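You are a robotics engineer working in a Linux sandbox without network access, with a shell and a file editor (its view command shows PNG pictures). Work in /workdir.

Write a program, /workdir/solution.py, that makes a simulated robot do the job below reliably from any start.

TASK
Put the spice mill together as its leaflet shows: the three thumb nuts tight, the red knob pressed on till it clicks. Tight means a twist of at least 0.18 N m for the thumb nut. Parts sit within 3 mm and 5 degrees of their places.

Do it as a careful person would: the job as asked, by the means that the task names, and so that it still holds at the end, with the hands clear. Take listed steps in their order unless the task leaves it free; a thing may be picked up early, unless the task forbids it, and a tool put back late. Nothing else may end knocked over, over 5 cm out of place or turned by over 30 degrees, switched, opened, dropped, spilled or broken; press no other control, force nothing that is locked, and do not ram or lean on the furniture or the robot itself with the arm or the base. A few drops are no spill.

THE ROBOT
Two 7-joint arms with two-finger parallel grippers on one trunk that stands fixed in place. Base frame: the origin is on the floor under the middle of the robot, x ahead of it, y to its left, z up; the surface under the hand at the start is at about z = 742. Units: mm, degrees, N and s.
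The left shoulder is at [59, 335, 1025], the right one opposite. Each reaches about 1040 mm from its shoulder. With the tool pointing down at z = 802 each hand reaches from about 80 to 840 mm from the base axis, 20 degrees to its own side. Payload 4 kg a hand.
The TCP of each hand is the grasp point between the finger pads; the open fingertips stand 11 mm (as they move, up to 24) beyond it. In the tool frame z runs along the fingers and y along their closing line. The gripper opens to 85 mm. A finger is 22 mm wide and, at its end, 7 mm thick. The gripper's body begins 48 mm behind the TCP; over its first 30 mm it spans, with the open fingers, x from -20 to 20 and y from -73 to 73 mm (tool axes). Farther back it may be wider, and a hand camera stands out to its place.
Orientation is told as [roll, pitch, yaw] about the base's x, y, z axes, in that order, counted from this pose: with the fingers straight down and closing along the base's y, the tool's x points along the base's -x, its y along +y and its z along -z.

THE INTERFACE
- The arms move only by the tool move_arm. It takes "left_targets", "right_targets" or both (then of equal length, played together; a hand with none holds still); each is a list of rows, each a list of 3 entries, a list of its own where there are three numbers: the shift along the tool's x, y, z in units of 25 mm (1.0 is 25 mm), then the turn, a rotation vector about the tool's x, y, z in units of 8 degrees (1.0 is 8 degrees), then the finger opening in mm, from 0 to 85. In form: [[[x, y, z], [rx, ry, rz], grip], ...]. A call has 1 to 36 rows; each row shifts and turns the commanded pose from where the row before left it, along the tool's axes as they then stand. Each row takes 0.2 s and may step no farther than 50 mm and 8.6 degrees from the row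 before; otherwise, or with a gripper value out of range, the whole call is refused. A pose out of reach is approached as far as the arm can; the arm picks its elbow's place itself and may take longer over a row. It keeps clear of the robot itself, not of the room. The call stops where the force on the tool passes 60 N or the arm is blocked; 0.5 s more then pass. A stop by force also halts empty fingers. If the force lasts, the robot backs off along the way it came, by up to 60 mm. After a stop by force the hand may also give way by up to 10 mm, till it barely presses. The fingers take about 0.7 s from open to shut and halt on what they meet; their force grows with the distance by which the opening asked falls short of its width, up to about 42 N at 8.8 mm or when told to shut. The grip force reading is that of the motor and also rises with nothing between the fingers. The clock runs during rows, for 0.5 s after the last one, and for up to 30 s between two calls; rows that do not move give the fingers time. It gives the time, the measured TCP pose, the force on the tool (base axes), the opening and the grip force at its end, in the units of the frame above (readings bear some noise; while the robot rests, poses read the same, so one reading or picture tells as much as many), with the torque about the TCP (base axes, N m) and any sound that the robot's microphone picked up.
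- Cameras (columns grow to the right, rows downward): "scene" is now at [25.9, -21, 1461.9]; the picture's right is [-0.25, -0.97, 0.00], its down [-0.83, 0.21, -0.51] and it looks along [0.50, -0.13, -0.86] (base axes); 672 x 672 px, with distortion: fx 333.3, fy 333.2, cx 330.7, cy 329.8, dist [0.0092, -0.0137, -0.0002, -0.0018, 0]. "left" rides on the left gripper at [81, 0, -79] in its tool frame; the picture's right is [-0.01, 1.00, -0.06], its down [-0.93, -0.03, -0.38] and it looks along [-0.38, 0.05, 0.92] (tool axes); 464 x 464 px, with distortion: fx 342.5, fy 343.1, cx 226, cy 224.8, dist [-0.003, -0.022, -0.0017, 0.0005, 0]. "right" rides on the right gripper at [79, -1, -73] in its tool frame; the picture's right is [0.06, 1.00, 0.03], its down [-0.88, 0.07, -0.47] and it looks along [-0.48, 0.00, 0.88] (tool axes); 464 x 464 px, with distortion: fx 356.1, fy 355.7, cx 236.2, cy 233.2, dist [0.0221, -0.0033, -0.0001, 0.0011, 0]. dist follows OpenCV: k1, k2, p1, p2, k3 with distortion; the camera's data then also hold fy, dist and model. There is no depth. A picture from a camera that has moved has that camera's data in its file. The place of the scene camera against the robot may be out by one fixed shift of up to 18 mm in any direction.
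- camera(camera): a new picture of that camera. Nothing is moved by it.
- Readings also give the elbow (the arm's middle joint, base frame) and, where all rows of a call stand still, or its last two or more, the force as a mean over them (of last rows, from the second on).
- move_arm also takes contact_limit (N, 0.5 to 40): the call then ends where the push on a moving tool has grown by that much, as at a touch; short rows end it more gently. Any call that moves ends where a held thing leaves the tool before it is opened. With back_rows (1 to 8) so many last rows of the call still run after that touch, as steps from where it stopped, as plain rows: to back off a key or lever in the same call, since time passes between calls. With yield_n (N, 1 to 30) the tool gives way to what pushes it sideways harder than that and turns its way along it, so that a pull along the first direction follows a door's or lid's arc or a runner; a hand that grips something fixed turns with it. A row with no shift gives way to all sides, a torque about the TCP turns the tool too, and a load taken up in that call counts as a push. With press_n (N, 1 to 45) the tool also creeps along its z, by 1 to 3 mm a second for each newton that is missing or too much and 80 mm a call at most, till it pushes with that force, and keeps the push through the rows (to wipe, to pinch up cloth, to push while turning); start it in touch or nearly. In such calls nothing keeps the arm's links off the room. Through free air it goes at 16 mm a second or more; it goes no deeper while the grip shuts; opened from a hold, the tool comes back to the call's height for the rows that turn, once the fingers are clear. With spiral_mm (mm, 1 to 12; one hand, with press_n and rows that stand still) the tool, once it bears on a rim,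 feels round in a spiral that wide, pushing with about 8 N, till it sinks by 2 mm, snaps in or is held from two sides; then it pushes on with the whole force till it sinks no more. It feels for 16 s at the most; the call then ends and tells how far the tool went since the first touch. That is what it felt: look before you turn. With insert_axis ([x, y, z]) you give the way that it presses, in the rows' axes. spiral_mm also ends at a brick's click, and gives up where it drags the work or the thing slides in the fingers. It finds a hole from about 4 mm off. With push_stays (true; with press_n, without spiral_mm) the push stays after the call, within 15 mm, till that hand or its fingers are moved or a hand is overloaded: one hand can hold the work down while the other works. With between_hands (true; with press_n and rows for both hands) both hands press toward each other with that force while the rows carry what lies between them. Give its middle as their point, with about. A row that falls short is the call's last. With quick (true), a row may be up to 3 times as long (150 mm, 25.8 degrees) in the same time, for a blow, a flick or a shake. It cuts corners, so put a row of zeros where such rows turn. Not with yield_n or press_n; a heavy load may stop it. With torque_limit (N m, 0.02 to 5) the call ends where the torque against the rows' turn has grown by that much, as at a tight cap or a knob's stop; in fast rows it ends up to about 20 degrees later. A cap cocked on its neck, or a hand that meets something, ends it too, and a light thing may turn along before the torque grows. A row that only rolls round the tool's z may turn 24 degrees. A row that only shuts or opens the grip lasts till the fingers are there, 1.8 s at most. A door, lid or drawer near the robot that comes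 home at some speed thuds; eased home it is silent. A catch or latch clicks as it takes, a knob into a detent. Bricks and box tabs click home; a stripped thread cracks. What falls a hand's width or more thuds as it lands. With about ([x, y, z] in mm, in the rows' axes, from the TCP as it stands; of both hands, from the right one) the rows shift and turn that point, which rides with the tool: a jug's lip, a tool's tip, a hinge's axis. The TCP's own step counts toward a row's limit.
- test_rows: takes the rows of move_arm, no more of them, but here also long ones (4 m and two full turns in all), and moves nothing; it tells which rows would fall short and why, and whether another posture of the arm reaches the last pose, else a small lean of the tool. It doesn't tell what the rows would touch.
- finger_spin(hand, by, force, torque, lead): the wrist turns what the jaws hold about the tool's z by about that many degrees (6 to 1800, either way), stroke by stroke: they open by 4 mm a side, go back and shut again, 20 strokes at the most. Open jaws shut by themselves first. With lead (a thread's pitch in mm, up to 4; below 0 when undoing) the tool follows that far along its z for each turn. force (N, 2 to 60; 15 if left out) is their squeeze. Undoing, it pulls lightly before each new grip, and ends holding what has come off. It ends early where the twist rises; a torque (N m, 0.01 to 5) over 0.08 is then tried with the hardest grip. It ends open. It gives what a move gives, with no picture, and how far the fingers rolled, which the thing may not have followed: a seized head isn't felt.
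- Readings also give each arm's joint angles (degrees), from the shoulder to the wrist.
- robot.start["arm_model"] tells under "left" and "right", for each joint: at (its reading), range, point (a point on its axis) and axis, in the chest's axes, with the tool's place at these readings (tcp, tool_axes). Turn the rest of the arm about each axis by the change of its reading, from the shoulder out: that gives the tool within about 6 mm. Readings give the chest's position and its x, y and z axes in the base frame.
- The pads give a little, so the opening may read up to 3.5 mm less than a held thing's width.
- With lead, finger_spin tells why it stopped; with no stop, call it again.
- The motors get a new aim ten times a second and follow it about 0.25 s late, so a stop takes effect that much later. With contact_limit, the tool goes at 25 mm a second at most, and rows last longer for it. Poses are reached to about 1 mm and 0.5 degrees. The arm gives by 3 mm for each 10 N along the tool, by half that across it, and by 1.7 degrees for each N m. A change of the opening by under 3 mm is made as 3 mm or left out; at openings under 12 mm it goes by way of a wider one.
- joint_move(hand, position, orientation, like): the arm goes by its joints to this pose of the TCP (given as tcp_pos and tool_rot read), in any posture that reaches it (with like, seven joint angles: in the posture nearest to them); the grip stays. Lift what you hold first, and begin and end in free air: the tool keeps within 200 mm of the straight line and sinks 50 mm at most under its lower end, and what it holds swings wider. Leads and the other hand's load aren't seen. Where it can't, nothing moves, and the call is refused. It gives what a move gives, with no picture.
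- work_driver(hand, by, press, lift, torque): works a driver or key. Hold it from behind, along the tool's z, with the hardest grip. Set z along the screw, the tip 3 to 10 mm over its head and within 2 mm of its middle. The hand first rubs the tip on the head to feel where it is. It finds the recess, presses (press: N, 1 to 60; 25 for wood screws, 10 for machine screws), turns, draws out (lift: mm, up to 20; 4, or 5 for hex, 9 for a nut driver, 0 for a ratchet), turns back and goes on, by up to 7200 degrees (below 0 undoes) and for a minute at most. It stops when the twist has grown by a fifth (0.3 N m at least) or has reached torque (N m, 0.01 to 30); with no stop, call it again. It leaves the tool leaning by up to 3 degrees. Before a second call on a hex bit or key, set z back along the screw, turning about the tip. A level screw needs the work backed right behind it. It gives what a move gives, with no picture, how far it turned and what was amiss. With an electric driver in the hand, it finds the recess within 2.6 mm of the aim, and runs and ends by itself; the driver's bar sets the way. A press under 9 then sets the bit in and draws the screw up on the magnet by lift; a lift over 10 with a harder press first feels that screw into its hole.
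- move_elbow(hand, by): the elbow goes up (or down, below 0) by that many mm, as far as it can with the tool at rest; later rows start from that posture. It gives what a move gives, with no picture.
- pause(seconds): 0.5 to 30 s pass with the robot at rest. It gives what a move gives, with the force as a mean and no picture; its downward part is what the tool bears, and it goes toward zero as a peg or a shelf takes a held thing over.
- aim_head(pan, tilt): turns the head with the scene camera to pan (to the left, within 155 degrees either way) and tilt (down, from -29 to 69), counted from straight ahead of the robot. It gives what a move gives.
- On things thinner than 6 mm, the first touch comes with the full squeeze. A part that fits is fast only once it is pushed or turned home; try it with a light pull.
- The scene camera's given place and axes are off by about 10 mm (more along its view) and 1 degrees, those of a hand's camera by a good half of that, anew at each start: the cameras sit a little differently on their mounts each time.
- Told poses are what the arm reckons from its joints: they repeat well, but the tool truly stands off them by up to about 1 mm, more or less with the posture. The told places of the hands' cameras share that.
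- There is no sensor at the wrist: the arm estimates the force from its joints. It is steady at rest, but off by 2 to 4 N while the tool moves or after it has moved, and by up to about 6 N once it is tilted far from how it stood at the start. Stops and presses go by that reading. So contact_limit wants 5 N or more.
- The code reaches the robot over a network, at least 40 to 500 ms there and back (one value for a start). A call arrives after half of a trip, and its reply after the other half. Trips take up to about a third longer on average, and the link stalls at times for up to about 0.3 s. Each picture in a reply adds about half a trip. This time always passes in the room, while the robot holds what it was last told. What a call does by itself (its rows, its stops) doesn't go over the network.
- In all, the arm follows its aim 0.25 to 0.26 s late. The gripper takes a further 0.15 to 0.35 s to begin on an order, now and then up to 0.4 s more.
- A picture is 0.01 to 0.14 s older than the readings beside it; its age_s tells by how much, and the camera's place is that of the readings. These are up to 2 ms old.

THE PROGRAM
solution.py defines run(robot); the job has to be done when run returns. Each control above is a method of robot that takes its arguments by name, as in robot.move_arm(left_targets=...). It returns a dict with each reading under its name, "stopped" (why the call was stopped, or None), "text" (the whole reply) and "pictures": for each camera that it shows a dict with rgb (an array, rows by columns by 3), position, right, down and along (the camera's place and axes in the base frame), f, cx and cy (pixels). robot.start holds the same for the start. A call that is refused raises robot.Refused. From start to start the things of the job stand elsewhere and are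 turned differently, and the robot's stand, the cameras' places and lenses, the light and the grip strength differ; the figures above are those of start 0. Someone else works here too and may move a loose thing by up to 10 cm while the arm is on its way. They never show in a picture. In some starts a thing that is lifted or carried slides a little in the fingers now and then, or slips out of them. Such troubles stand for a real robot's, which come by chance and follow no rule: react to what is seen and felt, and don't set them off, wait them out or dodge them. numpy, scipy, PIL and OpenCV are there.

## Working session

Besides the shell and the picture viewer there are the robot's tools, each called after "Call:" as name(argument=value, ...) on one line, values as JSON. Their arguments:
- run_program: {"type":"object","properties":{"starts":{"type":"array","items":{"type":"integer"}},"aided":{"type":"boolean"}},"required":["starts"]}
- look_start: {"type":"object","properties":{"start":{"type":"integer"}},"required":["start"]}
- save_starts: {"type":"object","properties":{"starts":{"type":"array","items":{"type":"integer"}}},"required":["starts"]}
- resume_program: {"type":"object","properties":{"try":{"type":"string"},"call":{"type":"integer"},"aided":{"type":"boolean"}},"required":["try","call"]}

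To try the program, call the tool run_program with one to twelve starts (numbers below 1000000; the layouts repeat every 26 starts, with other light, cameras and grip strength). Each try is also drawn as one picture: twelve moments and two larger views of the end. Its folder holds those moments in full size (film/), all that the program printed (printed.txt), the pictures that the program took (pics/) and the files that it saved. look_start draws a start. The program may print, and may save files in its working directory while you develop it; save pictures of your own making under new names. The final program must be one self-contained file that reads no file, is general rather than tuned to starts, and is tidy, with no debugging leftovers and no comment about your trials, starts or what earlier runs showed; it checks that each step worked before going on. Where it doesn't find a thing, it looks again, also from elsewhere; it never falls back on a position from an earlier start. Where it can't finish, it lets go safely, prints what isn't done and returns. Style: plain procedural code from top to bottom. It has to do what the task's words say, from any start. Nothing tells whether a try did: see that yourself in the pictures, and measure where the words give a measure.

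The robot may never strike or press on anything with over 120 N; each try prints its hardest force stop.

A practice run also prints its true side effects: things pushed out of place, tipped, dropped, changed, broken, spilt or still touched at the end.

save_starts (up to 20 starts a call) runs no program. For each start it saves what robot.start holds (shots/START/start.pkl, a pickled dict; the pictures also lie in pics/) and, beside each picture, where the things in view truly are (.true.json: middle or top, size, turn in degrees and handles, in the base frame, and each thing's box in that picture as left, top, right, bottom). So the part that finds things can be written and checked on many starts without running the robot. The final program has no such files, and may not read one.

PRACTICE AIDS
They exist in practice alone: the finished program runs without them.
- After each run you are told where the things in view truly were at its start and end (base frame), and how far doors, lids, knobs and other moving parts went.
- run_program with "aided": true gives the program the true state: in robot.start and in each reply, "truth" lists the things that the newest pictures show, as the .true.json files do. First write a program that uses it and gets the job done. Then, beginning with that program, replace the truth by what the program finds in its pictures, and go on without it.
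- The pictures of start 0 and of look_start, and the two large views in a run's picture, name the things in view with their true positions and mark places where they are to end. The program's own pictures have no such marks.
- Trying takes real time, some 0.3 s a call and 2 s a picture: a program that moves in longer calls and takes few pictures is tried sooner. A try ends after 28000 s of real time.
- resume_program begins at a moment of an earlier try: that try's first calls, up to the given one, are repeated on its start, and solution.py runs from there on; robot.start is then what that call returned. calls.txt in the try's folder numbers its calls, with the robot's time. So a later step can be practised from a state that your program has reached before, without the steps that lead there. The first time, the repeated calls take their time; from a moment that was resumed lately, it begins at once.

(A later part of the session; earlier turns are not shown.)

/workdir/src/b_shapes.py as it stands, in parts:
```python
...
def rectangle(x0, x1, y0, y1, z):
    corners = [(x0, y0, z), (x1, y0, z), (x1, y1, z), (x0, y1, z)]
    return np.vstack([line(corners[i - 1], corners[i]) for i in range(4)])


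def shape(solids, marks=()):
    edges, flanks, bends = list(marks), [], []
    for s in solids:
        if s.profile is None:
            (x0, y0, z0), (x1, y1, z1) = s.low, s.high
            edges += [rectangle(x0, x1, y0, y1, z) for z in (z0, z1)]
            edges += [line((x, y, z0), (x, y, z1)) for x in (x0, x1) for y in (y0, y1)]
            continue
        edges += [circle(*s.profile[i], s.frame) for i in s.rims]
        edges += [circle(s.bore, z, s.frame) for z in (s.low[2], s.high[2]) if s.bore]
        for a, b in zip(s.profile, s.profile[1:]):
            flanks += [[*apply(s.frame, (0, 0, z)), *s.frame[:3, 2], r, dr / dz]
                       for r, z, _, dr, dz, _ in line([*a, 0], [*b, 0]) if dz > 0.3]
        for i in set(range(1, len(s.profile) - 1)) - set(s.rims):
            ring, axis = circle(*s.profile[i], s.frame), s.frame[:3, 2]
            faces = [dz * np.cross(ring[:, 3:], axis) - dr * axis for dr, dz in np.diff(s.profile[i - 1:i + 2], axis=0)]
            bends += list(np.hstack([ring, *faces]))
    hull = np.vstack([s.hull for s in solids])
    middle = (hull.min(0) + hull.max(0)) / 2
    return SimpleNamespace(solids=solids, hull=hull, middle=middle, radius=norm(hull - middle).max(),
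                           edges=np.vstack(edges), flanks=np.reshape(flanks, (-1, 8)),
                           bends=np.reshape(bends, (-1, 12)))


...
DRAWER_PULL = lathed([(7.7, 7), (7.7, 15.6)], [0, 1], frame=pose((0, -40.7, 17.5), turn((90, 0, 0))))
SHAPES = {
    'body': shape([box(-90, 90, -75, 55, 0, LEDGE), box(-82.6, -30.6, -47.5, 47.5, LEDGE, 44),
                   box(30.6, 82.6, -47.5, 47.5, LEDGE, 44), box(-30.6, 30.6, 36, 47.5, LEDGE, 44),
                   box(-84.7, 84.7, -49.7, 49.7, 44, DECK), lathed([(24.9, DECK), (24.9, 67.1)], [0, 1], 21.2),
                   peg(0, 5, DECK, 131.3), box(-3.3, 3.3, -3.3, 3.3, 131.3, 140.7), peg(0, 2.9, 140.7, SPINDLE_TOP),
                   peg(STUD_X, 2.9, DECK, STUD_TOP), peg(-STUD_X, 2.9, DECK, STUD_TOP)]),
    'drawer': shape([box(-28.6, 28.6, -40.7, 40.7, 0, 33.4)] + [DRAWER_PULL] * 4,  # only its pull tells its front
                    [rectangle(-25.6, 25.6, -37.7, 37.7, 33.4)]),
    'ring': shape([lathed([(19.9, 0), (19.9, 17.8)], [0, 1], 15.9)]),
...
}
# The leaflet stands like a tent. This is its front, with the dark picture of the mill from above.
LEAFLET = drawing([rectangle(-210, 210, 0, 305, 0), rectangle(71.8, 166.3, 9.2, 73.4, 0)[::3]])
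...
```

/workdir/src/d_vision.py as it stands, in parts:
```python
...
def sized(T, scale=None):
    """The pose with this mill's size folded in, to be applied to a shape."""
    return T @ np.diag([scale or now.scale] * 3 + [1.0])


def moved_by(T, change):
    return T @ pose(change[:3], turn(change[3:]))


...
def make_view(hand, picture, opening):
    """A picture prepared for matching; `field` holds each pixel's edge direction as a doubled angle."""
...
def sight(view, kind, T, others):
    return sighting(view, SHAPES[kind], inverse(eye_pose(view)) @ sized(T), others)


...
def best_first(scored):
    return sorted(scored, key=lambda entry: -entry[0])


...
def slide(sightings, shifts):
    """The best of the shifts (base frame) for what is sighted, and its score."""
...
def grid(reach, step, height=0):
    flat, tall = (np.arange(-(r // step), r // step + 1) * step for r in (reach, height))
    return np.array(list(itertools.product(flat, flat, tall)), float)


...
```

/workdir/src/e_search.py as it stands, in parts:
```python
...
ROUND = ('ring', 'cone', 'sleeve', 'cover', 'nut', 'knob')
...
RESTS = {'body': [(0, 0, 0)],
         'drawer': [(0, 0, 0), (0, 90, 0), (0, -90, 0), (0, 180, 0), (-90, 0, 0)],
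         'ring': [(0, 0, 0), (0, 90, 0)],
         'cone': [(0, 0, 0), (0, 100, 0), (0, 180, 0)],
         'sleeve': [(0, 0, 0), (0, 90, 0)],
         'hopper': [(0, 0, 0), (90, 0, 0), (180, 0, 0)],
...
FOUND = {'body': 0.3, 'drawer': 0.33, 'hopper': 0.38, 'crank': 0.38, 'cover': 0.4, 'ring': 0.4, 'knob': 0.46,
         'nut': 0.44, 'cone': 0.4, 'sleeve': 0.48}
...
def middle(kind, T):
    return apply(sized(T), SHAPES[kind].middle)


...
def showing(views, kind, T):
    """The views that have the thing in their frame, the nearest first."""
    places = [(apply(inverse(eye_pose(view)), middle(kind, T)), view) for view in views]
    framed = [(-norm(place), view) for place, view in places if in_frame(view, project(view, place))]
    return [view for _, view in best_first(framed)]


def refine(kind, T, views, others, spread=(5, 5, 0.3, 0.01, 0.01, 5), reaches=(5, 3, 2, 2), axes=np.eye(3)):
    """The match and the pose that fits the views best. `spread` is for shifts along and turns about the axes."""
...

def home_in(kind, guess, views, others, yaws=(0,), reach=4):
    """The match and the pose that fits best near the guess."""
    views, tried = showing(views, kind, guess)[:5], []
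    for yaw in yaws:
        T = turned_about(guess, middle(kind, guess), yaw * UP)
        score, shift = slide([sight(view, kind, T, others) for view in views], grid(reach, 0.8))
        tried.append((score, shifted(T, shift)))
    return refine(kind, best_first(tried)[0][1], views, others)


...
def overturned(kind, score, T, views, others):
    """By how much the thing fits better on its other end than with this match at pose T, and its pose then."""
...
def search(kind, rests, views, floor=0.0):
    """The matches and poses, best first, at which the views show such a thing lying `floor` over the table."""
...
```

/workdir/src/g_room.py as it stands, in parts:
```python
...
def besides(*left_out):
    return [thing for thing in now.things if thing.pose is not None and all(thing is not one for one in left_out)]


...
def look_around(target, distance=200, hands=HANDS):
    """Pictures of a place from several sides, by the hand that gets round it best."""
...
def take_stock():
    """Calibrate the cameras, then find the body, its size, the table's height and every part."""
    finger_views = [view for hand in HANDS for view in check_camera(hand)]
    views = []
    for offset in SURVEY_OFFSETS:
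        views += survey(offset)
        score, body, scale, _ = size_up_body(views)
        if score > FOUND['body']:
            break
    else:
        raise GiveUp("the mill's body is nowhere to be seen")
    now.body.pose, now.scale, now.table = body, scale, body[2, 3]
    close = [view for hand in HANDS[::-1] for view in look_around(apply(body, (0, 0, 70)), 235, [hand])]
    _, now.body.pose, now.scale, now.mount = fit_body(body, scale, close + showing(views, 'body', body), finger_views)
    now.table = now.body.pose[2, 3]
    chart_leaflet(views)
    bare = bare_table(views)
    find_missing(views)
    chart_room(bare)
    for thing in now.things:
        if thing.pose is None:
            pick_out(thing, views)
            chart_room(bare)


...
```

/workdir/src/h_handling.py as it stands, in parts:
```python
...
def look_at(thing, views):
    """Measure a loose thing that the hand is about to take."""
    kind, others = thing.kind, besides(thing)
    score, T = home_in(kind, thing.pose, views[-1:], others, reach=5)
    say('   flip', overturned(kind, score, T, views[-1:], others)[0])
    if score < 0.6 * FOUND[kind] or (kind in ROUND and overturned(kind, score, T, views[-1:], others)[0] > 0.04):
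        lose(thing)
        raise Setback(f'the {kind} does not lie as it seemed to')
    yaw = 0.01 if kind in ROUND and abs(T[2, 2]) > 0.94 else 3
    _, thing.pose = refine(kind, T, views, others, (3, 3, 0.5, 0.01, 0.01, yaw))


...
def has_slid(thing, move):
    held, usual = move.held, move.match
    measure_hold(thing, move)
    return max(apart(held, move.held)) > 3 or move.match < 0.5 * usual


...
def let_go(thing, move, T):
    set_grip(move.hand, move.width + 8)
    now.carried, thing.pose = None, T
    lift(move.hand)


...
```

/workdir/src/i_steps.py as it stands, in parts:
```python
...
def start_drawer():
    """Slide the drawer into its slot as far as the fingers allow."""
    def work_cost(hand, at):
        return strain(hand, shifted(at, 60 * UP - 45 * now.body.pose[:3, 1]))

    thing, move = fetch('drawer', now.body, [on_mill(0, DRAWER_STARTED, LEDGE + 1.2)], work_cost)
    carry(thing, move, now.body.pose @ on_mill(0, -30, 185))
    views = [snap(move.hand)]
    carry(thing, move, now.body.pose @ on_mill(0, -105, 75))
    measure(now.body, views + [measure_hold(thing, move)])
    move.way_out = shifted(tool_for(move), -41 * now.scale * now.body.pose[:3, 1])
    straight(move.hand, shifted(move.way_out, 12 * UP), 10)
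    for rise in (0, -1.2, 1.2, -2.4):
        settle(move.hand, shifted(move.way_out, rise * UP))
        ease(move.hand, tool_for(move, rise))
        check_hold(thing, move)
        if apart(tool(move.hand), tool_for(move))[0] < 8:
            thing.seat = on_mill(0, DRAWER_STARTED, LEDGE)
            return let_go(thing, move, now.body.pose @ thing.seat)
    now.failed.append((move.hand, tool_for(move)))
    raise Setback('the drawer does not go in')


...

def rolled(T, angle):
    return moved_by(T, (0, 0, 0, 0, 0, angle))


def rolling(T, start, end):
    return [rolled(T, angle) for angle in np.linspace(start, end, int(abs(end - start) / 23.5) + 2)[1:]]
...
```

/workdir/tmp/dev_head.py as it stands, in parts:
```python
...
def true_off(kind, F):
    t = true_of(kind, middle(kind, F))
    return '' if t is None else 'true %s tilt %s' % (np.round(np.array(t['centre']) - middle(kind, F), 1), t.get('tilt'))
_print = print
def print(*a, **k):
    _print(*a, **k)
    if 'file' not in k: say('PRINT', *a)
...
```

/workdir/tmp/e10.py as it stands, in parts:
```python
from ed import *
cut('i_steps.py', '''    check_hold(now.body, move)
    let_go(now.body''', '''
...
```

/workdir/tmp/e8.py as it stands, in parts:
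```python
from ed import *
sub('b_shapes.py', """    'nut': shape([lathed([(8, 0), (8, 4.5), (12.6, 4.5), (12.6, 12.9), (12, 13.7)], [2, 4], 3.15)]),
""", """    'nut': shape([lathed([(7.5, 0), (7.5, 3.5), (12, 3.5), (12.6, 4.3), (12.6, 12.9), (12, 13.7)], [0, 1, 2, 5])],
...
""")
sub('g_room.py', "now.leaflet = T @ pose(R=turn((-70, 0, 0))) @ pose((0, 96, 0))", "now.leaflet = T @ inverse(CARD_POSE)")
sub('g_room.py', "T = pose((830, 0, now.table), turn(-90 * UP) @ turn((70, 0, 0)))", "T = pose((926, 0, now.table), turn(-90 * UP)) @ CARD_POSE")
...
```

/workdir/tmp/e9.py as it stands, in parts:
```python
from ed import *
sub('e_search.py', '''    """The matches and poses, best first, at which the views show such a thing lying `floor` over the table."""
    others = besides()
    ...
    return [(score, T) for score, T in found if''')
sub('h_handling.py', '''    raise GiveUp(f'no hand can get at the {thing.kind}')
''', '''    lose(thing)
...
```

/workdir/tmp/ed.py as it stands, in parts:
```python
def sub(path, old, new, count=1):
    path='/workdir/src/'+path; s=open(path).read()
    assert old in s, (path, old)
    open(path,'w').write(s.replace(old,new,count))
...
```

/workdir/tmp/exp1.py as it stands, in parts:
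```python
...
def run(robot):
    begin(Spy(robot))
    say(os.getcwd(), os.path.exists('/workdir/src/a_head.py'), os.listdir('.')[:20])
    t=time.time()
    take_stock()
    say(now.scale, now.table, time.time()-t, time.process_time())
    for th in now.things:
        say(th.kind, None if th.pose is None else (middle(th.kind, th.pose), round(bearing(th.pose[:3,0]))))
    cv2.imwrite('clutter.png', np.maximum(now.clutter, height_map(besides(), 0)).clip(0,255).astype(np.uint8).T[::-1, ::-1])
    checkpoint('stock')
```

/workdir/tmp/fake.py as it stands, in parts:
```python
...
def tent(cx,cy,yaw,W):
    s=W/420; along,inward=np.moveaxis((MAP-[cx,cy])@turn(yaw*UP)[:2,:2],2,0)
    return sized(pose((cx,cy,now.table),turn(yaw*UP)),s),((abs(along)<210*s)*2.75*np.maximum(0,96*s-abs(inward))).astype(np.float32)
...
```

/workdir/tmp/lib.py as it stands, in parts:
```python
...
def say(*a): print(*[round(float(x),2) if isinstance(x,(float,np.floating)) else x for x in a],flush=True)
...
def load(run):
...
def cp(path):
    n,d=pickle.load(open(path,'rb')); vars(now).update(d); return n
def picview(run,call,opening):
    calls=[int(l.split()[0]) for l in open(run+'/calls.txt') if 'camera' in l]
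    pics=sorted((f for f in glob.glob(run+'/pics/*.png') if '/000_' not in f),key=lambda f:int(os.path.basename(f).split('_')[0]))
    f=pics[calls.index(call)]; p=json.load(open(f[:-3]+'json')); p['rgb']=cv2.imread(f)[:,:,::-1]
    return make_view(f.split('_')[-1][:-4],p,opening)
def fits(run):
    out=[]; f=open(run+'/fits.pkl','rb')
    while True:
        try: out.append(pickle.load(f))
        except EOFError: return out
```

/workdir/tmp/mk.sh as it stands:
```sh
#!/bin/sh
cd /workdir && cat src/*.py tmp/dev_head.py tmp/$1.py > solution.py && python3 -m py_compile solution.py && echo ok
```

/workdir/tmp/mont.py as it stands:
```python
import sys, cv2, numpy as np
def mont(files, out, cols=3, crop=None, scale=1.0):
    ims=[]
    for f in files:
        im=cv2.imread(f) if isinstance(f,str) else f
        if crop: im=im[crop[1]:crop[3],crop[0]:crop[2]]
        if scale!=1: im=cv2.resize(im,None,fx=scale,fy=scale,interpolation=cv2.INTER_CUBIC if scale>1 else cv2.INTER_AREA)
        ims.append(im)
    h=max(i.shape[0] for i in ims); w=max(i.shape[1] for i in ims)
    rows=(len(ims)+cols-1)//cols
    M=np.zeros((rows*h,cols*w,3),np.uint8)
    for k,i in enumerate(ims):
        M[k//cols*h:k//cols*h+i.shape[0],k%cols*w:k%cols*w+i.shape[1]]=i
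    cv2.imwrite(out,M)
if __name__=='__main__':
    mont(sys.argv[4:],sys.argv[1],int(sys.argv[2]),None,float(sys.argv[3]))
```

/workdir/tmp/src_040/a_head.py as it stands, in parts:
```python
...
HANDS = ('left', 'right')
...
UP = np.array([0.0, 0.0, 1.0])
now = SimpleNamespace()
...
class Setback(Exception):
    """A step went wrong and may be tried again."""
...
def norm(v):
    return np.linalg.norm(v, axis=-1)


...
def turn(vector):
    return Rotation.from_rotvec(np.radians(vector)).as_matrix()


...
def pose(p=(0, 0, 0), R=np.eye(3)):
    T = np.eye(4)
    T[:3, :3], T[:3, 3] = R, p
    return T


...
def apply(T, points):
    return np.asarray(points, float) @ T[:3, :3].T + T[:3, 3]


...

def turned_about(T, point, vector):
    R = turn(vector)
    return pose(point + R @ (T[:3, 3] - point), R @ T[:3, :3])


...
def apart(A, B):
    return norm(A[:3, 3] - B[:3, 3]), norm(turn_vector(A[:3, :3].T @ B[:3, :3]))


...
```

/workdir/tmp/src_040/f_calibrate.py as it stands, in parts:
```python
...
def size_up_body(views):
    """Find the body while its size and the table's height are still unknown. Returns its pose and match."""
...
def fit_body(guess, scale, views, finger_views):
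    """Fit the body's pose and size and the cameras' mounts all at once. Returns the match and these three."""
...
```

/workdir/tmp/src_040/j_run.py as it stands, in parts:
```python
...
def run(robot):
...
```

```bash
cd /workdir/tmp && cat > e.py <<'EOF'
from ed import *
sub('g_room.py','''    now.body.pose, now.scale, now.table = body, scale, body[2, 3]
    close = [view for hand in HANDS[::-1] for view in look_around(apply(body, (0, 0, 70)), 235, [hand])]
    _, now.body.pose, now.scale, now.mount = fit_body(body, scale, close + showing(views, 'body', body), finger_views)
    now.table = now.body.pose[2, 3]
''','''    now.body.pose, now.scale = body, scale
    close = [view for hand in HANDS[::-1] for view in look_around(apply(body, (0, 0, 70)), 235, [hand])]
    _, body, scale, _ = size_up_body(close)
    score, body, scale, mounts = fit_body(body, scale, close + showing(views, 'body', body), finger_views)
    say('calibration', score, scale, body[:3, 3])
    if score < 0.45:
        raise Setback("the pictures of the mill's body do not agree")
    now.body.pose, now.scale, now.table, now.mount = body, scale, body[2, 3], mounts
''')
sub('b_shapes.py','def shape(solids, marks=()):','def shape(solids, marks=(), middle=None):')
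sub('b_shapes.py','''    middle = (hull.min(0) + hull.max(0)) / 2
''','''    middle = np.array(middle or (hull.min(0) + hull.max(0)) / 2)
''')
sub('b_shapes.py','[rectangle(-25.6, 25.6, -37.7, 37.7, 33.4)]),','[rectangle(-25.6, 25.6, -37.7, 37.7, 33.4)], middle=(0, 0, 16.7)),')
EOF
python3 e.py; cd ..; cat tmp/w4.py; cat > tmp/x5.py <<'EOF'
exec(open('/workdir/tmp/lib.py').read())
from multiprocessing import Pool
def pv(f,o=85):
    p=json.load(open(f[:-3]+'json')); p['rgb']=cv2.imread(f)[:,:,::-1]
    return make_view(f.split('_')[-1][:-4],p,o)
def work(run):
    cp(run+'/cp_01.pkl'); out=[]
    pics=sorted((f for f in glob.glob(run+'/pics/*.png') if '/000_' not in f),key=lambda f:int(os.path.basename(f).split('_')[0]))
    V=[pv(f) for f in pics[8:20]]
    old=[t.pose for t in now.things]
    for t in now.things[2:]: t.pose=None
    F=search('drawer',RESTS['drawer'][:1],V)
    out+=['%.2f@%d'%(s,apart(T,old[2])[1]) for s,T in F if norm(T[:3,3]-old[2][:3,3])<20]+['|']
    for t,p in zip(now.things,old): t.pose=p
    for f in fits(run):
        if f['kind']=='drawer' and f['who']=='look_at' and len(f['views'])==1:
            v=[picview(run,*f['views'][0])]; others=[SimpleNamespace(kind=k,pose=p) for k,p in f['others']]
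            a=home_in('drawer',f['F'],v,others)[0]; b=home_in('drawer',f['F'],v,others,[180])[0]
            out.append('%.2f/%.2f'%(a,b))
    print(run[5:],*out,flush=True)
with Pool(2) as p: p.map(work,sys.argv[1:],1)
EOF
time python3 tmp/x5.py runs/041_* runs/040_*
```

```text
exec(open('/workdir/tmp/lib.py').read())
from multiprocessing import Pool
OLDN=SHAPES['nut']
NEW=shape([lathed([(7.5,0),(7.5,3.5),(12,3.5),(12.6,4.3),(12.6,12.9),(12,13.7)], [0, 1, 2, 5])],[circle(3.7,0),circle(3.15,13.7)])
def flip(kind,T):
    floor = underside(kind, T) - now.table
    return [resting(kind, T[:3, :3] @ turn(rest), middle(kind, T), floor) for rest in RESTS[kind] if 180 in rest and abs(T[2, 2]) > 0.94]
def work(run):
    out=[]
    if not os.path.exists(run+'/fits.pkl') or not os.path.exists(run+'/cp_01.pkl'): return out
    cp(run+'/cp_01.pkl'); seen=set()
    for f in fits(run):
        k=f['kind']; key=tuple(sorted(f['views']))
        if f['who'] in('inspect','look_at') and key not in seen and flip(k,f['F']) and (f['who']=='inspect' or len(key)==1):
            seen.add(key)
            ts=[t for t in f['truth'] if t['name'].endswith(k)]
            t=min(ts,key=lambda t:norm(np.array(t['centre'])-middle(k,f['F']))) if ts else None
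            if t and norm(np.array(t['centre'])-middle(k,f['F']))>4: continue
            try: V=[picview(run,c,o) for c,o in f['views']]
            except Exception: continue
            others=[SimpleNamespace(kind=kk,pose=p) for kk,p in f['others']]
            A,B=f['F'],flip(k,f['F'])[0]
            if A[2,2]<0: A,B=B,A
            r=[]
            for m in (OLDN,NEW) if k=='nut' else (OLDN,):
                SHAPES['nut']=m
                r+=[home_in(k,T,V,others,reach=5)[0] for T in (A,B)]
            out.append((k,f['who'],t and t.get('tilt'),run[5:],f['n'],np.array(r)))
    return out
with Pool(8) as p: R=sum(p.map(work,sorted(glob.glob('runs/029*')+glob.glob('runs/034*')+glob.glob('runs/040*'))),[])
pickle.dump(R,open('tmp/flip.pkl','wb'))
for k in SHAPES:
  for who in ('inspect','look_at'):
    up=[r for r in R if r[0]==k and r[1]==who and r[2] is not None and r[2]<10]
    if up:
        a=np.array([r[5] for r in up]); print(k,who,len(up),'mean',a.mean(0),'min up',a[:,::2].min(0),'min margin',(a[:,::2]-a[:,1::2]).min(0))
for r in R:
    if r[2] is None and r[0]=='nut' or (r[2] or 0)>10: print(r)
041_start52 0.61@0 0.44@179 | 0.65/0.62 0.64/0.62 0.59/0.72
041_start53 0.55@0 0.43@179 | 0.58/0.57 0.59/0.56 0.56/0.57 0.58/0.24 0.58/0.24 0.58/0.17
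041_start54 0.62@0 0.45@179 | 0.49/0.50 0.50/0.51 0.46/0.51
041_start55 0.52@0 0.37@179 | 0.49/0.47 0.50/0.48 0.50/0.48
041_start57 0.56@0 0.50@179 0.20@90 0.19@89 | 0.56/0.54 0.57/0.56 0.55/0.55
041_start56 0.42@179 0.34@0 | 0.35/0.67 0.35/0.67 0.36/0.65 0.35/0.67 0.37/0.68 0.33/0.61
041_start58 0.58@0 0.31@179 | 0.44/0.41 0.44/0.42 0.45/0.44
041_start59 0.56@0 0.41@179 | 0.66/0.40 0.66/0.41 0.66/0.37 0.63/0.57 0.64/0.58 0.60/0.61
041_start60 0.39@0 0.30@179 | 0.43/0.33 0.43/0.32 0.32/0.32
041_start61 0.48@0 0.40@179 0.26@90 0.23@90 | 0.70/0.41 0.70/0.41 0.66/0.36 0.63/0.61 0.63/0.60 0.61/0.64
041_start63 0.53@0 0.36@178 | 0.48/0.50 0.48/0.50 0.46/0.45
041_start62 0.52@0 0.37@179 | 0.58/0.35 0.59/0.35 0.61/0.36 0.49/0.50 0.50/0.50 0.49/0.53
040_start39 0.58@0 0.51@179 | 0.57/0.55 0.57/0.55 0.60/0.64
040_start40 0.54@0 0.39@179 | 0.47/0.47 0.47/0.48 0.47/0.55
040_start41 0.42@179 0.38@0 | 0.58/0.56 0.58/0.56 0.52/0.57
040_start42 0.56@0 0.41@179 | 0.47/0.32 0.48/0.32 0.39/0.35 0.62/0.59 0.63/0.59 0.55/0.53 0.49/0.29 0.49/0.29 0.52/0.21 0.53/0.52 0.53/0.53 0.52/0.57 0.51/0.51 0.51/0.52 0.53/0.58 0.53/0.54 0.52/0.54 0.58/0.57 0.53/0.52 0.53/0.53 0.54/0.57 0.57/0.50 0.57/0.50 0.58/0.58
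040_start43 0.58@0 0.43@179 | 0.61/0.59 0.60/0.59 0.61/0.64
040_start44 0.56@0 0.50@179 | 0.59/0.61 0.60/0.59 0.56/0.61
040_start45 0.52@0 0.36@179 | 0.52/0.53 0.50/0.54 0.52/0.51
040_start47 0.61@0 0.37@179 | 0.63/0.61 0.64/0.62 0.61/0.66
040_start48 0.50@0 0.45@179 | 0.48/0.33 0.52/0.33 0.59/0.45 0.52/0.53 0.52/0.53 0.54/0.55
040_start49 0.54@0 0.40@179 | 0.57/0.58 0.56/0.58 0.57/0.67 0.56/0.57 0.57/0.57 0.60/0.69 0.56/0.57 0.56/0.59 0.60/0.69
040_start50 0.54@0 0.45@179 | 0.52/0.48 0.53/0.49 0.57/0.54
040_start51 0.56@0 0.44@179 0.22@90 0.20@90 | 0.52/0.48 0.52/0.48 0.49/0.52 0.09/0.12 0.48/0.46 0.49/0.47 0.45/0.48
real	0m30.175s
user	0m57.427s
sys	0m1.260s
```

```bash
cd /workdir && cat > tmp/x5.py <<'EOF'
exec(open('/workdir/tmp/lib.py').read())
from multiprocessing import Pool
def pv(f,o=85):
    p=json.load(open(f[:-3]+'json')); p['rgb']=cv2.imread(f)[:,:,::-1]
    return make_view(f.split('_')[-1][:-4],p,o)
SHAPES['pull']=shape([DRAWER_PULL]); SHAPES['pull'].solids=SHAPES['drawer'].solids[:2]
def ev(T,V,others):
    r=[]
    for yaw in (0,180):
        P=T@pose(R=turn(yaw*UP))
        seen=[sight(v,'pull',P,others) for v in showing(V,'drawer',P)]
        n=sum(len(s.points) for s in seen)
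        r.append('%.2f(%d)'%(slide(seen,grid(1,.5))[0],n))
    return '/'.join(r)
def work(run):
    cp(run+'/cp_01.pkl'); out=[]
    pics=sorted((f for f in glob.glob(run+'/pics/*.png') if '/000_' not in f),key=lambda f:int(os.path.basename(f).split('_')[0]))
    V=[pv(f) for f in pics[8:20]]
    out+=[ev(now.things[2].pose,V,besides(now.things[2])),'|']
    last=None
    for f in fits(run):
        if f['kind']=='drawer' and f['who']=='look_at' and len(f['views'])==1 and f['views']!=last:
            last=f['views']
            v=[picview(run,*f['views'][0])]; others=[SimpleNamespace(kind=k,pose=p) for k,p in f['others']]
            out.append(ev(f['F'],v,others))
    print(run[5:],*out,flush=True)
with Pool(2) as p: p.map(work,sys.argv[1:],1)
EOF
time python3 tmp/x5.py runs/041_* runs/040_*
```

```text
041_start52 0.39(119)/0.02(155) | 0.48(45)/-0.04(9) 0.48(45)/0.12(3)
041_start53 0.50(103)/0.08(90) | 0.40(45)/0.02(18) 0.42(45)/0.02(9) 0.38(45)/-0.05(13) 0.47(45)/0.13(7)
041_start54 0.53(145)/0.02(155) | 0.37(45)/-0.05(13) 0.39(45)/0.10(7)
041_start55 0.42(89)/0.10(98) | 0.33(46)/-0.02(13) 0.40(46)/0.07(7)
041_start56 0.06(124)/0.36(147) | -0.01(45)/0.33(11) 0.04(45)/0.23(7) 0.02(45)/0.29(9) -0.03(46)/0.12(3)
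041_start57 0.39(91)/0.17(68) | 0.37(45)/-0.02(13) 0.40(45)/0.04(7)
041_start58 0.51(81)/0.06(138) | 0.34(45)/-0.01(11) 0.37(45)/0.08(7)
041_start59 0.47(91)/0.04(82) | 0.47(26)/0.06(45) 0.37(13)/0.04(45) 0.42(45)/-0.05(13) 0.45(45)/0.08(7)
041_start60 0.31(92)/0.16(92) | 0.45(45)/0.03(11) 0.49(45)/0.10(5)
041_start61 0.38(118)/0.05(91) | 0.16(5)/0.11(46) 0.00(0)/0.11(25) 0.49(45)/0.06(7) 0.55(45)/0.00(0)
041_start62 0.44(137)/-0.02(156) | 0.43(26)/0.06(47) 0.29(13)/0.05(45) 0.41(45)/-0.09(13) 0.42(45)/0.12(7)
041_start63 0.45(77)/0.07(92) | 0.37(45)/0.04(11) 0.38(45)/0.03(7)
040_start39 0.46(138)/0.18(125) | 0.41(45)/-0.04(13) 0.43(45)/0.08(7)
040_start40 0.40(119)/0.13(137) | 0.42(45)/0.00(9) 0.40(45)/0.05(1)
040_start41 0.45(127)/0.13(101) | 0.44(45)/-0.01(9) 0.42(45)/0.05(1)
040_start43 0.52(136)/0.08(141) | 0.43(45)/-0.03(11) 0.45(45)/0.10(5)
040_start42 0.48(91)/0.09(80) | 0.47(47)/0.02(32) 0.48(47)/0.00(0) 0.42(46)/-0.05(13) 0.46(46)/-0.04(9) 0.46(46)/0.13(14) 0.48(46)/-0.00(7) 0.47(46)/-0.01(11) 0.49(46)/0.06(7) 0.47(46)/-0.04(13) 0.49(46)/0.08(7) 0.48(46)/0.03(11) 0.50(46)/0.05(7) 0.47(46)/0.00(11) 0.49(46)/0.05(7) 0.44(45)/-0.02(14) 0.47(46)/0.04(9)
040_start44 0.46(122)/0.05(72) | 0.49(45)/0.09(7) 0.54(45)/0.00(0)
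040_start45 0.45(118)/0.13(119) | 0.39(46)/0.03(11) 0.39(46)/0.14(7)
040_start47 0.35(45)/0.22(138) | 0.47(45)/0.04(9) 0.51(45)/0.00(0)
040_start48 0.28(92)/0.08(97) | 0.45(39)/0.04(46) 0.41(35)/0.03(27) 0.39(45)/-0.02(13) 0.38(45)/0.05(7)
040_start49 0.48(110)/0.06(134) | 0.46(45)/0.02(9) 0.42(45)/0.12(3) 0.47(45)/-0.00(9) 0.42(45)/0.12(3) 0.47(45)/0.01(9) 0.42(45)/0.05(1)
040_start50 0.54(93)/0.12(92) | 0.41(45)/-0.02(14) 0.40(45)/-0.01(9)
040_start51 0.47(194)/0.06(128) | 0.43(45)/-0.07(13) 0.39(45)/0.05(7) 0.04(46)/0.08(9) 0.39(45)/-0.01(9) 0.39(45)/0.00(0)
real	0m5.331s
user	0m9.262s
sys	0m0.580s
```

```bash
cd /workdir/tmp && cat > e.py <<'EOF'
from ed import *
sub('b_shapes.py','''# The leaflet stands like a tent.''','''SHAPES['pull'] = shape([DRAWER_PULL])
SHAPES['pull'].solids = SHAPES['drawer'].solids  # the drawer may hide it
# The leaflet stands like a tent.''')
sub('b_shapes.py','''# only its pull tells its front''','''# the pull counts fourfold''')
sub('e_search.py','''def home_in(''','''def back_to_front(T, views, others):
    """Whether the views show the drawer's pull at the other end than pose T has it."""
    here, there = (slide([sight(view, 'pull', rolled(T, yaw), others) for view in views], grid(1, 0.5))[0]
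                   for yaw in (0, 180))
    return there > here + 0.15


def home_in(''')
sub('e_search.py','''    return refine(kind, best_first(tried)[0][1], views, others)
''','''    score, T = refine(kind, best_first(tried)[0][1], views, others)
    if kind == 'drawer' and back_to_front(T, views, others):
        return refine(kind, rolled(T, 180), views, others)
    return score, T
''')
sub('i_steps.py','''def rolled(T, angle):
    return moved_by(T, (0, 0, 0, 0, 0, angle))


''','')
sub('a_head.py','''def turned_about(''','''def rolled(T, angle):
    return T @ pose(R=turn(angle * UP))


def turned_about(''')
sub('h_handling.py','''    if score < 0.6 * FOUND[kind] or (kind in ROUND and overturned(kind, score, T, views[-1:], others)[0] > 0.04):
''','''    upset = kind in ROUND and overturned(kind, score, T, views[-1:], others)[0] > 0.04
    if score < 0.6 * FOUND[kind] or upset or apart(T, thing.pose)[1] > 90:
''')
sub('i_steps.py','''            return let_go(thing, move, now.body.pose @ thing.seat)
    now.failed''','''            return let_go(thing, move, now.body.pose @ thing.seat)
        if has_slid(thing, move):
            break
    now.failed''')
sub('../tmp/dev_head.py',"np.round(np.array(t['centre']) - middle(kind, F), 1)","np.round(np.array(t['centre']) - apply(sized(F), (SHAPES[kind].hull.min(0) + SHAPES[kind].hull.max(0)) / 2), 1)")
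EOF
python3 e.py; cd ..; time python3 tmp/w7.py runs/041_start56 runs/040_start41; grep -n -B12 -A3 "out of reach" runs/041_start53/log.txt | cut -c1-220;
```

```text
start56 hopp 0.59/0.22 draw 0.43/0.19 cove 0.55/0.00 ring 0.58/0.23 cran 0.58/0.28 knob 0.53/0.00 nut 0.62/0.00 nut 0.60/0.00 nut 0.59/0.00 cone 0.59/0.23 slee 0.71/0.00 15
start41 hopp 0.70/0.28 draw 0.49/0.00 cove 0.62/0.00 ring 0.65/0.21 cran 0.58/0.23 knob 0.65/0.00 nut 0.71/0.00 nut 0.62/0.00 nut 0.58/0.00 cone 0.55/0.23 slee 0.75/0.00 15
554- 726 1986    > move_elbow {'hand': 'left', 'by': 31.33652960013319}  [-0.5, -1.0, 0.1]
555- 729 1993    > move_elbow {'hand': 'left', 'by': 43.716981937637684}  [0.7, -1.5, 1.4]
556- 732 2000    > move_elbow {'hand': 'left', 'by': 47.012142809735224}  [-1.0, -1.9, 2.0]
557- 733 2002   fit 327 inspect knob 0.69 [-0.05  0.48 -0.47] [0.   0.   1.04] true [-0.1  0.   0.2] tilt 81
558- 733 2002   fit 328 inspect knob 0.10 [-0.07 -0.27  0.02] [-0.  0.  0.] true [ 2.5 -2.5 -4.3] tilt 81
559- 733 2002   fit 329 inspect knob 0.17 [0.03 0.34 0.05] [-0.   -0.   -0.32] true [-3.4  0.3 -0.5] tilt 81
560- 733 2002   fit 330 inspect knob 0.20 [0.58 0.2  0.03] [ 0. -0. -0.] true [ 3.2 -2.4 -4.4] tilt 81
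561- 733 2002    flip -inf
562- 733 2002   fit 331 fit_leaning knob 0.70 [-0.05  0.03  0.42] [ 0.24  0.27 -0.1 ] true [-0.1 -0.   0.8] tilt 81
563- 733 2002   fit 332 fit_leaning knob 0.70 [-0.09  0.04  0.43] [-1.36 -1.23 -0.56] true [-0.1 -0.   0.8] tilt 81
564- 733 2002   fit 333 fit_leaning knob 0.71 [-0.05  0.02  0.42] [ 0.19  0.51 -1.25] true [-0.1  0.   0.8] tilt 81
565- 733 2002 inspect knob 0.69 80.5 true [-0.1  0.   0.2] tilt 81
566: 735 2008    > move_elbow {'hand': 'left', 'by': 87.57253683320914} left hand out of reach, approached as far as the arm can: row 1 [0.8, -0.9, 0.9]
567- 736 2013   fit 334 look_at knob 0.53 [-0.3  -0.18  0.07] [ 0.    0.   -0.37] true [0.2 0.2 0.1] tilt 81
568- 736 2013    flip -inf
569- 736 2013   fit 335 look_at knob 0.53 [-0.21  0.16  0.18] [0.   0.   0.16] true [ 0.4  0.  -0.1] tilt 81
570- 739 2018   fit 336 look_at knob 0.61 [-0.1  0.2  0.2] [0.   0.   0.22] true [ 1.3 -1.  -0.3] tilt 81
571- 739 2018    flip -inf
572- 739 2018   fit 337 look_at knob 0.55 [ 0.42 -0.52 -0.09] [ 0.    0.   -0.21] true [ 0.9 -0.4 -0.2] tilt 81
573- 747 2030   fit 338 measure_hold knob 0.46 [-0.95  0.39 -0.07] [-0.01 -0.01  0.72] true [ 0.8 -1.1 -0.4] tilt 81
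574- 747 2030   fit 339 measure_hold knob 0.51 [-0.33  0.26 -0.01] [0.18 0.19 0.  ] true [-0.5  0.2 -0.3] tilt 81
575- 747 2030    hold knob 0.0 0.46 0.51 [ 0.33 -0.93 -0.12] 2.84
576: 748 2030    > move_arm {} left hand out of reach, approached as far as the arm can: row 28 (row 28: joint 5, 7 at its end (1 is at the shoulder); short by 2.0 mm and 4.0 degrees) [0.4, -2.3, 1.4]
577: 748 2037 PRINT Setback: the left hand did not get where it should: out of reach
578- 749 2037    > move_arm {} stopped in row 9 (left hand): the held thing left the tool; the commanded pose is now the measured one [-0.9, -1.6, 1.3]
579- 749 2039 PRINT Setback: the left hand did not get where it should: stopped in row 9 (left hand): the held thing left the tool; the commanded pose is now the measured one
580- 753 2046    > joint_move {'hand': 'left', 'position': [480.0, 520.0, 1069.4262663285526], 'orientation': [0.0, 0.0, 180.0], 'like': [-23.72212389963999, 20.596295595373295, 0.0, 76.69165875947778, 0.0, 82.7120456733
real	0m14.904s
user	0m28.378s
sys	0m0.787s
```

```bash
cd /workdir && grep -E "PRINT|DONE|left the tool" runs/041_start53/log.txt | cut -c1-200; awk '$1>=725 && $1<=756' runs/041_start53/joints.txt | cut -c1-200
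```

```text
  74  153 DONE take_stock
 116  272 DONE make_room
 131  300    > move_arm {} stopped in row 6 (left hand): the held thing left the tool; the commanded pose is now the measured one [-0.6, -0.3, 4.0]
 134  306    > move_arm {} stopped in row 3 (left hand): the held thing left the tool; the commanded pose is now the measured one [-1.0, 0.5, 6.1]
 143  326 PRINT Setback: the drawer is not in the fingers
 196  473 DONE shut_drawer
 206  490    > move_arm {} stopped in row 7 (right hand): the held thing left the tool; the commanded pose is now the measured one [1.6, -2.3, 1.8]
 206  492 PRINT Setback: the right hand did not get where it should: stopped in row 7 (right hand): the held thing left the tool; the commanded pose is now the measured one
 253  592 DONE stack ring
 279  644 DONE stack cone
 303  691 DONE stack sleeve
 315  715    > move_arm {} stopped in row 7 (right hand): the held thing left the tool; the commanded pose is now the measured one [0.8, -1.7, 1.1]
 315  718 PRINT Setback: the right hand did not get where it should: stopped in row 7 (right hand): the held thing left the tool; the commanded pose is now the measured one
 355  814 DONE stack hopper
 424 1030 DONE screw_on -67.0
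 442 1133 DONE tighten -67.0
 521 1368 DONE screw_on 67.0
 537 1486 DONE tighten 67.0
 567 1534 DONE stack cover
 589 1576 DONE stack crank
 662 1815 DONE screw_on 0
 670 1836 DONE square_crank
 684 1898 DONE tighten 0
 713 1954    > move_arm {} heard: thud | stopped in row 11 (left hand): the held thing left the tool; the commanded pose is now the measured one [0.3, -1.2, 0.8]
 713 1958 PRINT Setback: the left hand did not get where it should: stopped in row 11 (left hand): the held thing left the tool; the commanded pose is now the measured one
 748 2037 PRINT Setback: the left hand did not get where it should: out of reach
 749 2037    > move_arm {} stopped in row 9 (left hand): the held thing left the tool; the commanded pose is now the measured one [-0.9, -1.6, 1.3]
 749 2039 PRINT Setback: the left hand did not get where it should: stopped in row 9 (left hand): the held thing left the tool; the commanded pose is now the measured one
 820 2199 DONE click_knob
 836 2283 DONE tighten 0
 836 2283 PRINT The mill is put together: the three nuts are tight and the knob has clicked.
725 move_arm l [489 294 825] [  0  28 134] [-38  36 -36 126 -20   8  76] off [-27   6 -36  -1  54 -16 -50] 343 open 85.2 0.2 F [0.6, -1.2, 2.2] 
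726 move_elbow l [489 294 826] [  0  28 134] [-24  32 -16 126 -64  16 118] off [-13   1 -16   0  10  -8  -8] 343 open 85.2 0.1 F [-0.5, -1.0, 0.1] 
728 move_arm l [536 236 857] [   0  -12 -171] [ 33  48  45  82 -34  76   8] off [ 24   6  45   2 -30   8  25] 564 open 85.2 0.1 F [-0.4, 0.0, 1.2] 
729 move_elbow l [537 236 857] [   0  -12 -171] [ 21  44  21  82 -18  70  -4] off [ 11   1  21   1 -14   2  12] 564 open 85.2 0.1 F [0.7, -1.5, 1.4] 
731 move_arm l [552 194 844] [  0  10 -91] [ 47  48  47  88 -27  60 -86] off [ 26   6  47   2 -38   4  32] 542 open 85.2 0.1 F [-0.8, -0.8, 1.6] 
732 move_elbow l [551 194 844] [  0  10 -91] [  34   42   23   87   -7   56 -102] off [ 13   1  23   1 -18  -1  15] 542 open 85.2 0.0 F [-1.0, -1.9, 2.0] 
734 move_arm l [532 257 837] [  0 -40 -44] [-50  51 -57 126 -59  -8 -61] off [-39  17 -57  -1  43 -41 -32] 340 open 85.2 0.1 F [0.9, -0.5, 1.1] 
735 move_elbow l [532 257 837] [  0 -40 -44] [ -44   45  -46  126   27   -4 -149] off [ -33   11  -46   -1  128  -37 -120] 340 open 85.2 0.0 F [0.8, -0.9, 0.9] 
737 move_arm l [532 257 837] [  0 -40 -44] [ -44   45  -46  126   26   -5 -149] off [ -33   11  -46   -1  129  -38 -121] 338 open 39.6 0.0 F [0.8, -0.8, -0.1] 
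738 move_arm l [532 258 792] [  0 -40 -45] [ -39   50  -38  127   30  -13 -149] off [ -28    8  -38   -1  144  -48 -135] 336 open 39.6 0.1 F [1.3, -1.4, 2.5] 
740 move_arm l [532 258 767] [  0 -40 -45] [ -36   53  -34  127   30  -17 -147] off [ -26    7  -34   -1  148  -53 -139] 337 open 39.6 0.0 F [0.4, -0.9, 1.3] 
741 move_arm l [532 258 767] [ -1 -40 -44] [ -37   54  -35  126   30  -15 -147] off [ -26    7  -35   -1  147  -52 -137] 339 open 39.6 0.1 F [1.4, -0.2, 0.8] 
742 move_arm l [531 259 766] [  0 -40 -45] [ -37   54  -35  127   30  -16 -146] off [ -26    7  -35   -1  148  -53 -138] 337 open 39.6 0.0 F [0.0, -1.6, 1.2] 
743 move_arm l [531 259 767] [  0 -40 -45] [ -37   54  -35  127   30  -16 -146] off [ -26    7  -35   -1  147  -53 -138] 338 open 39.6 0.1 F [0.7, -1.4, 1.5] 
744 move_arm l [531 258 766] [  0 -40 -44] [ -36   53  -34  127   30  -17 -146] off [ -26    7  -34   -1  148  -54 -138] 336 open 39.6 0.1 F [-0.3, -0.4, 0.7] 
745 move_arm l [531 258 767] [  0 -40 -44] [ -36   53  -35  127   30  -17 -146] off [ -26    7  -35   -1  148  -54 -138] 336 open 23.1 40.6 F [0.2, -0.2, 0.4] 
746 move_arm l [531 258 797] [  0 -40 -44] [ -40   50  -39  127   29  -12 -148] off [ -29    8  -39   -1  141  -47 -132] 335 open 23.1 40.7 F [0.6, -0.9, -0.5] knob [-4.7  0.7 26. ] tilt 81 yaw 76.0
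748 move_arm l [472 225 802] [-21   5 144] [  52   37   32  121 -174  -18 -176] off [  22    3   32    1 -224  -45 -137] 381 open 23.1 40.6 F [0.4, -2.3, 1.4] knob [-4.1  0.1 26.2] tilt 41 yaw -38.0
749 move_arm l [489 234 801] [-20  -2  90] [  26   32   10  126 -149   -5 -138] off [   7    0   10    1 -211  -14 -149] 349 open 11.7 0.1 F [-0.9, -1.6, 1.3] knob [-0.8 20.1 47.3] tilt 82 yaw -7.0
750 move_arm l [489 234 802] [-20  -2  90] [  26   32   10  126 -149   -5 -138] off [   7    0   10    1 -211  -14 -149] 349 open 21.6 0.0 F [0.1, -1.1, 1.4] 
751 move_arm l [490 234 872] [-20  -2  90] [  17   22   -2  122 -154  -20 -131] off [  -2    0   -2    0 -178  -40 -181] 370 open 21.6 0.1 F [-0.6, -1.2, 0.2] 
752 move_arm l [ 489  234 1070] [-20  -2  90] [   8    6  -11  100 -169  -57 -113] off [ -11    0  -11    0 -179 -113 -180] 479 open 21.6 0.2 F [0.2, -0.9, -1.0] 
753 joint_move l [ 480  520 1069] [   0    0 -180] [-26  21  -2  76   0  83  24] off [-2  0 -2  0  1  0  0] 580 open 21.6 0.0 F [0.9, -1.8, 1.1] 
754 move_arm l [337 233 942] [  0  20 180] [-16  -6 -41 136  10  30 -32] off [-47  -1 -41  -1 -10  -2  13] 288 open 85.2 0.0 F [0.1, -0.9, 0.7] 
756 move_arm l [448 162 942] [  0  21 180] [ -3  17 -42 118  39  39 -65] off [-35   4 -42  -1  19   6 -17] 388 open 85.2 0.1 F [-1.4, -1.8, 1.0] 
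```

```bash
cd /workdir && for r in runs/041_* runs/040_*; do echo $r $(tail -1 $r/joints.txt | cut -d' ' -f1) $(grep -c "PRINT Setback" $r/log.txt); grep "PRINT Setback" $r/log.txt | cut -c1-130; done
```

```text
runs/041_start52 692 0
runs/041_start53 841 6
 143  326 PRINT Setback: the drawer is not in the fingers
 206  492 PRINT Setback: the right hand did not get where it should: stopped in row 7 (right hand): the held thing left the tool; 
 315  718 PRINT Setback: the right hand did not get where it should: stopped in row 7 (right hand): the held thing left the tool; 
 713 1958 PRINT Setback: the left hand did not get where it should: stopped in row 11 (left hand): the held thing left the tool; t
 748 2037 PRINT Setback: the left hand did not get where it should: out of reach
 749 2039 PRINT Setback: the left hand did not get where it should: stopped in row 9 (left hand): the held thing left the tool; th
runs/041_start54 641 1
 120  257 PRINT Setback: the ring is not in the fingers
runs/041_start55 639 0
runs/041_start56 630 1
 117  247 PRINT Setback: the drawer does not go in
runs/041_start57 657 1
 584 1605 PRINT Setback: the left hand did not get where it should: stopped in row 30 (left hand): the held thing left the tool; t
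runs/041_start58 693 0
runs/041_start59 625 0
runs/041_start60 654 7
 349  876 PRINT Setback: the left hand did not get where it should: out of reach
 417 1016 PRINT Setback: the cover does not lie as it seemed to
 546 1290 PRINT Setback: the cover does not lie as it seemed to
 573 1354 PRINT Setback: the hand met something beside the cover
 599 1415 PRINT Setback: the cover does not lie as it seemed to
 622 1476 PRINT Setback: the cover does not lie as it seemed to
 649 1540 PRINT Setback: the cover does not lie as it seemed to
runs/041_start61 731 1
 388  910 PRINT Setback: the right hand did not get where it should: stopped in row 8 (right hand): the held thing left the tool; 
runs/041_start62 727 1
 499 1249 PRINT Setback: the right hand did not get where it should: stopped in row 7 (right hand): the held thing left the tool; 
runs/041_start63 637 0
runs/040_start39 148 0
runs/040_start40 725 4
 124  285 PRINT Setback: the ring is no longer where it was
 175  395 PRINT Setback: the left hand did not get where it should: stopped in row 5 (left hand): the held thing left the tool; th
 522 1308 PRINT Setback: the nut is not in the fingers
 552 1364 PRINT Setback: the right hand did not get where it should: stopped in row 6 (right hand): the held thing left the tool; 
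runs/040_start41 637 0
runs/040_start42 895 5
 155  337 PRINT Setback: the drawer is not in the fingers
 211  470 PRINT Setback: the drawer does not go in
 248  532 PRINT Setback: the drawer does not go in
 281  587 PRINT Setback: the drawer does not go in
 667 1568 PRINT Setback: the nut is no longer where it was
runs/040_start43 740 3
  80  195 PRINT Setback: the nut is no longer where it was
 229  503 PRINT Setback: the right hand did not get where it should: stopped in row 12 (right hand): the held thing left the tool;
 318  699 PRINT Setback: the nut is not in the fingers
runs/040_start44 671 1
 102  229 PRINT Setback: the body is not in the fingers
runs/040_start45 655 0
runs/040_start47 676 1
 435 1020 PRINT Setback: the cover does not go on
runs/040_start48 759 2
 364  886 PRINT Setback: the right hand did not get where it should: stopped in row 6 (right hand): the held thing left the tool; 
 458 1186 PRINT Setback: the cover is no longer where it was
runs/040_start49 718 4
 100  263 PRINT Setback: the body is not in the fingers
 140  352 PRINT Setback: the drawer does not go in
 173  414 PRINT Setback: the drawer does not go in
 216  514 PRINT Setback: the ring is no longer where it was
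runs/040_start50 759 3
 510 1157 PRINT Setback: the nut is no longer where it was
 544 1234 PRINT Setback: the right hand did not get where it should: stopped in row 16 (right hand): the held thing left the tool;
 664 1558 PRINT Setback: the left hand did not get where it should: stopped in row 5 (left hand): the held thing left the tool; th
runs/040_start51 668 1
 132  309 PRINT Setback: the drawer is no longer where it was
```

```bash
cd /workdir && cp -r src tmp/src_042 && sh tmp/mk.sh full && cat tmp/full.py
```

```text
ok

_run = run
def run(robot):
    _run(Spy(robot))
    now.robot.camera(camera='scene'); report()
    try:
        now.grip['right'] = 85.0
        travel('right', pose((600, -60, now.table + 330), hand_axes(180, -40)), step=40)
        cv2.imwrite('leaflet.png', now.robot.camera(camera='right')['pictures']['right']['rgb'][::-1, ::-1, ::-1])
    except Exception as e: say('leaflet', e)
```

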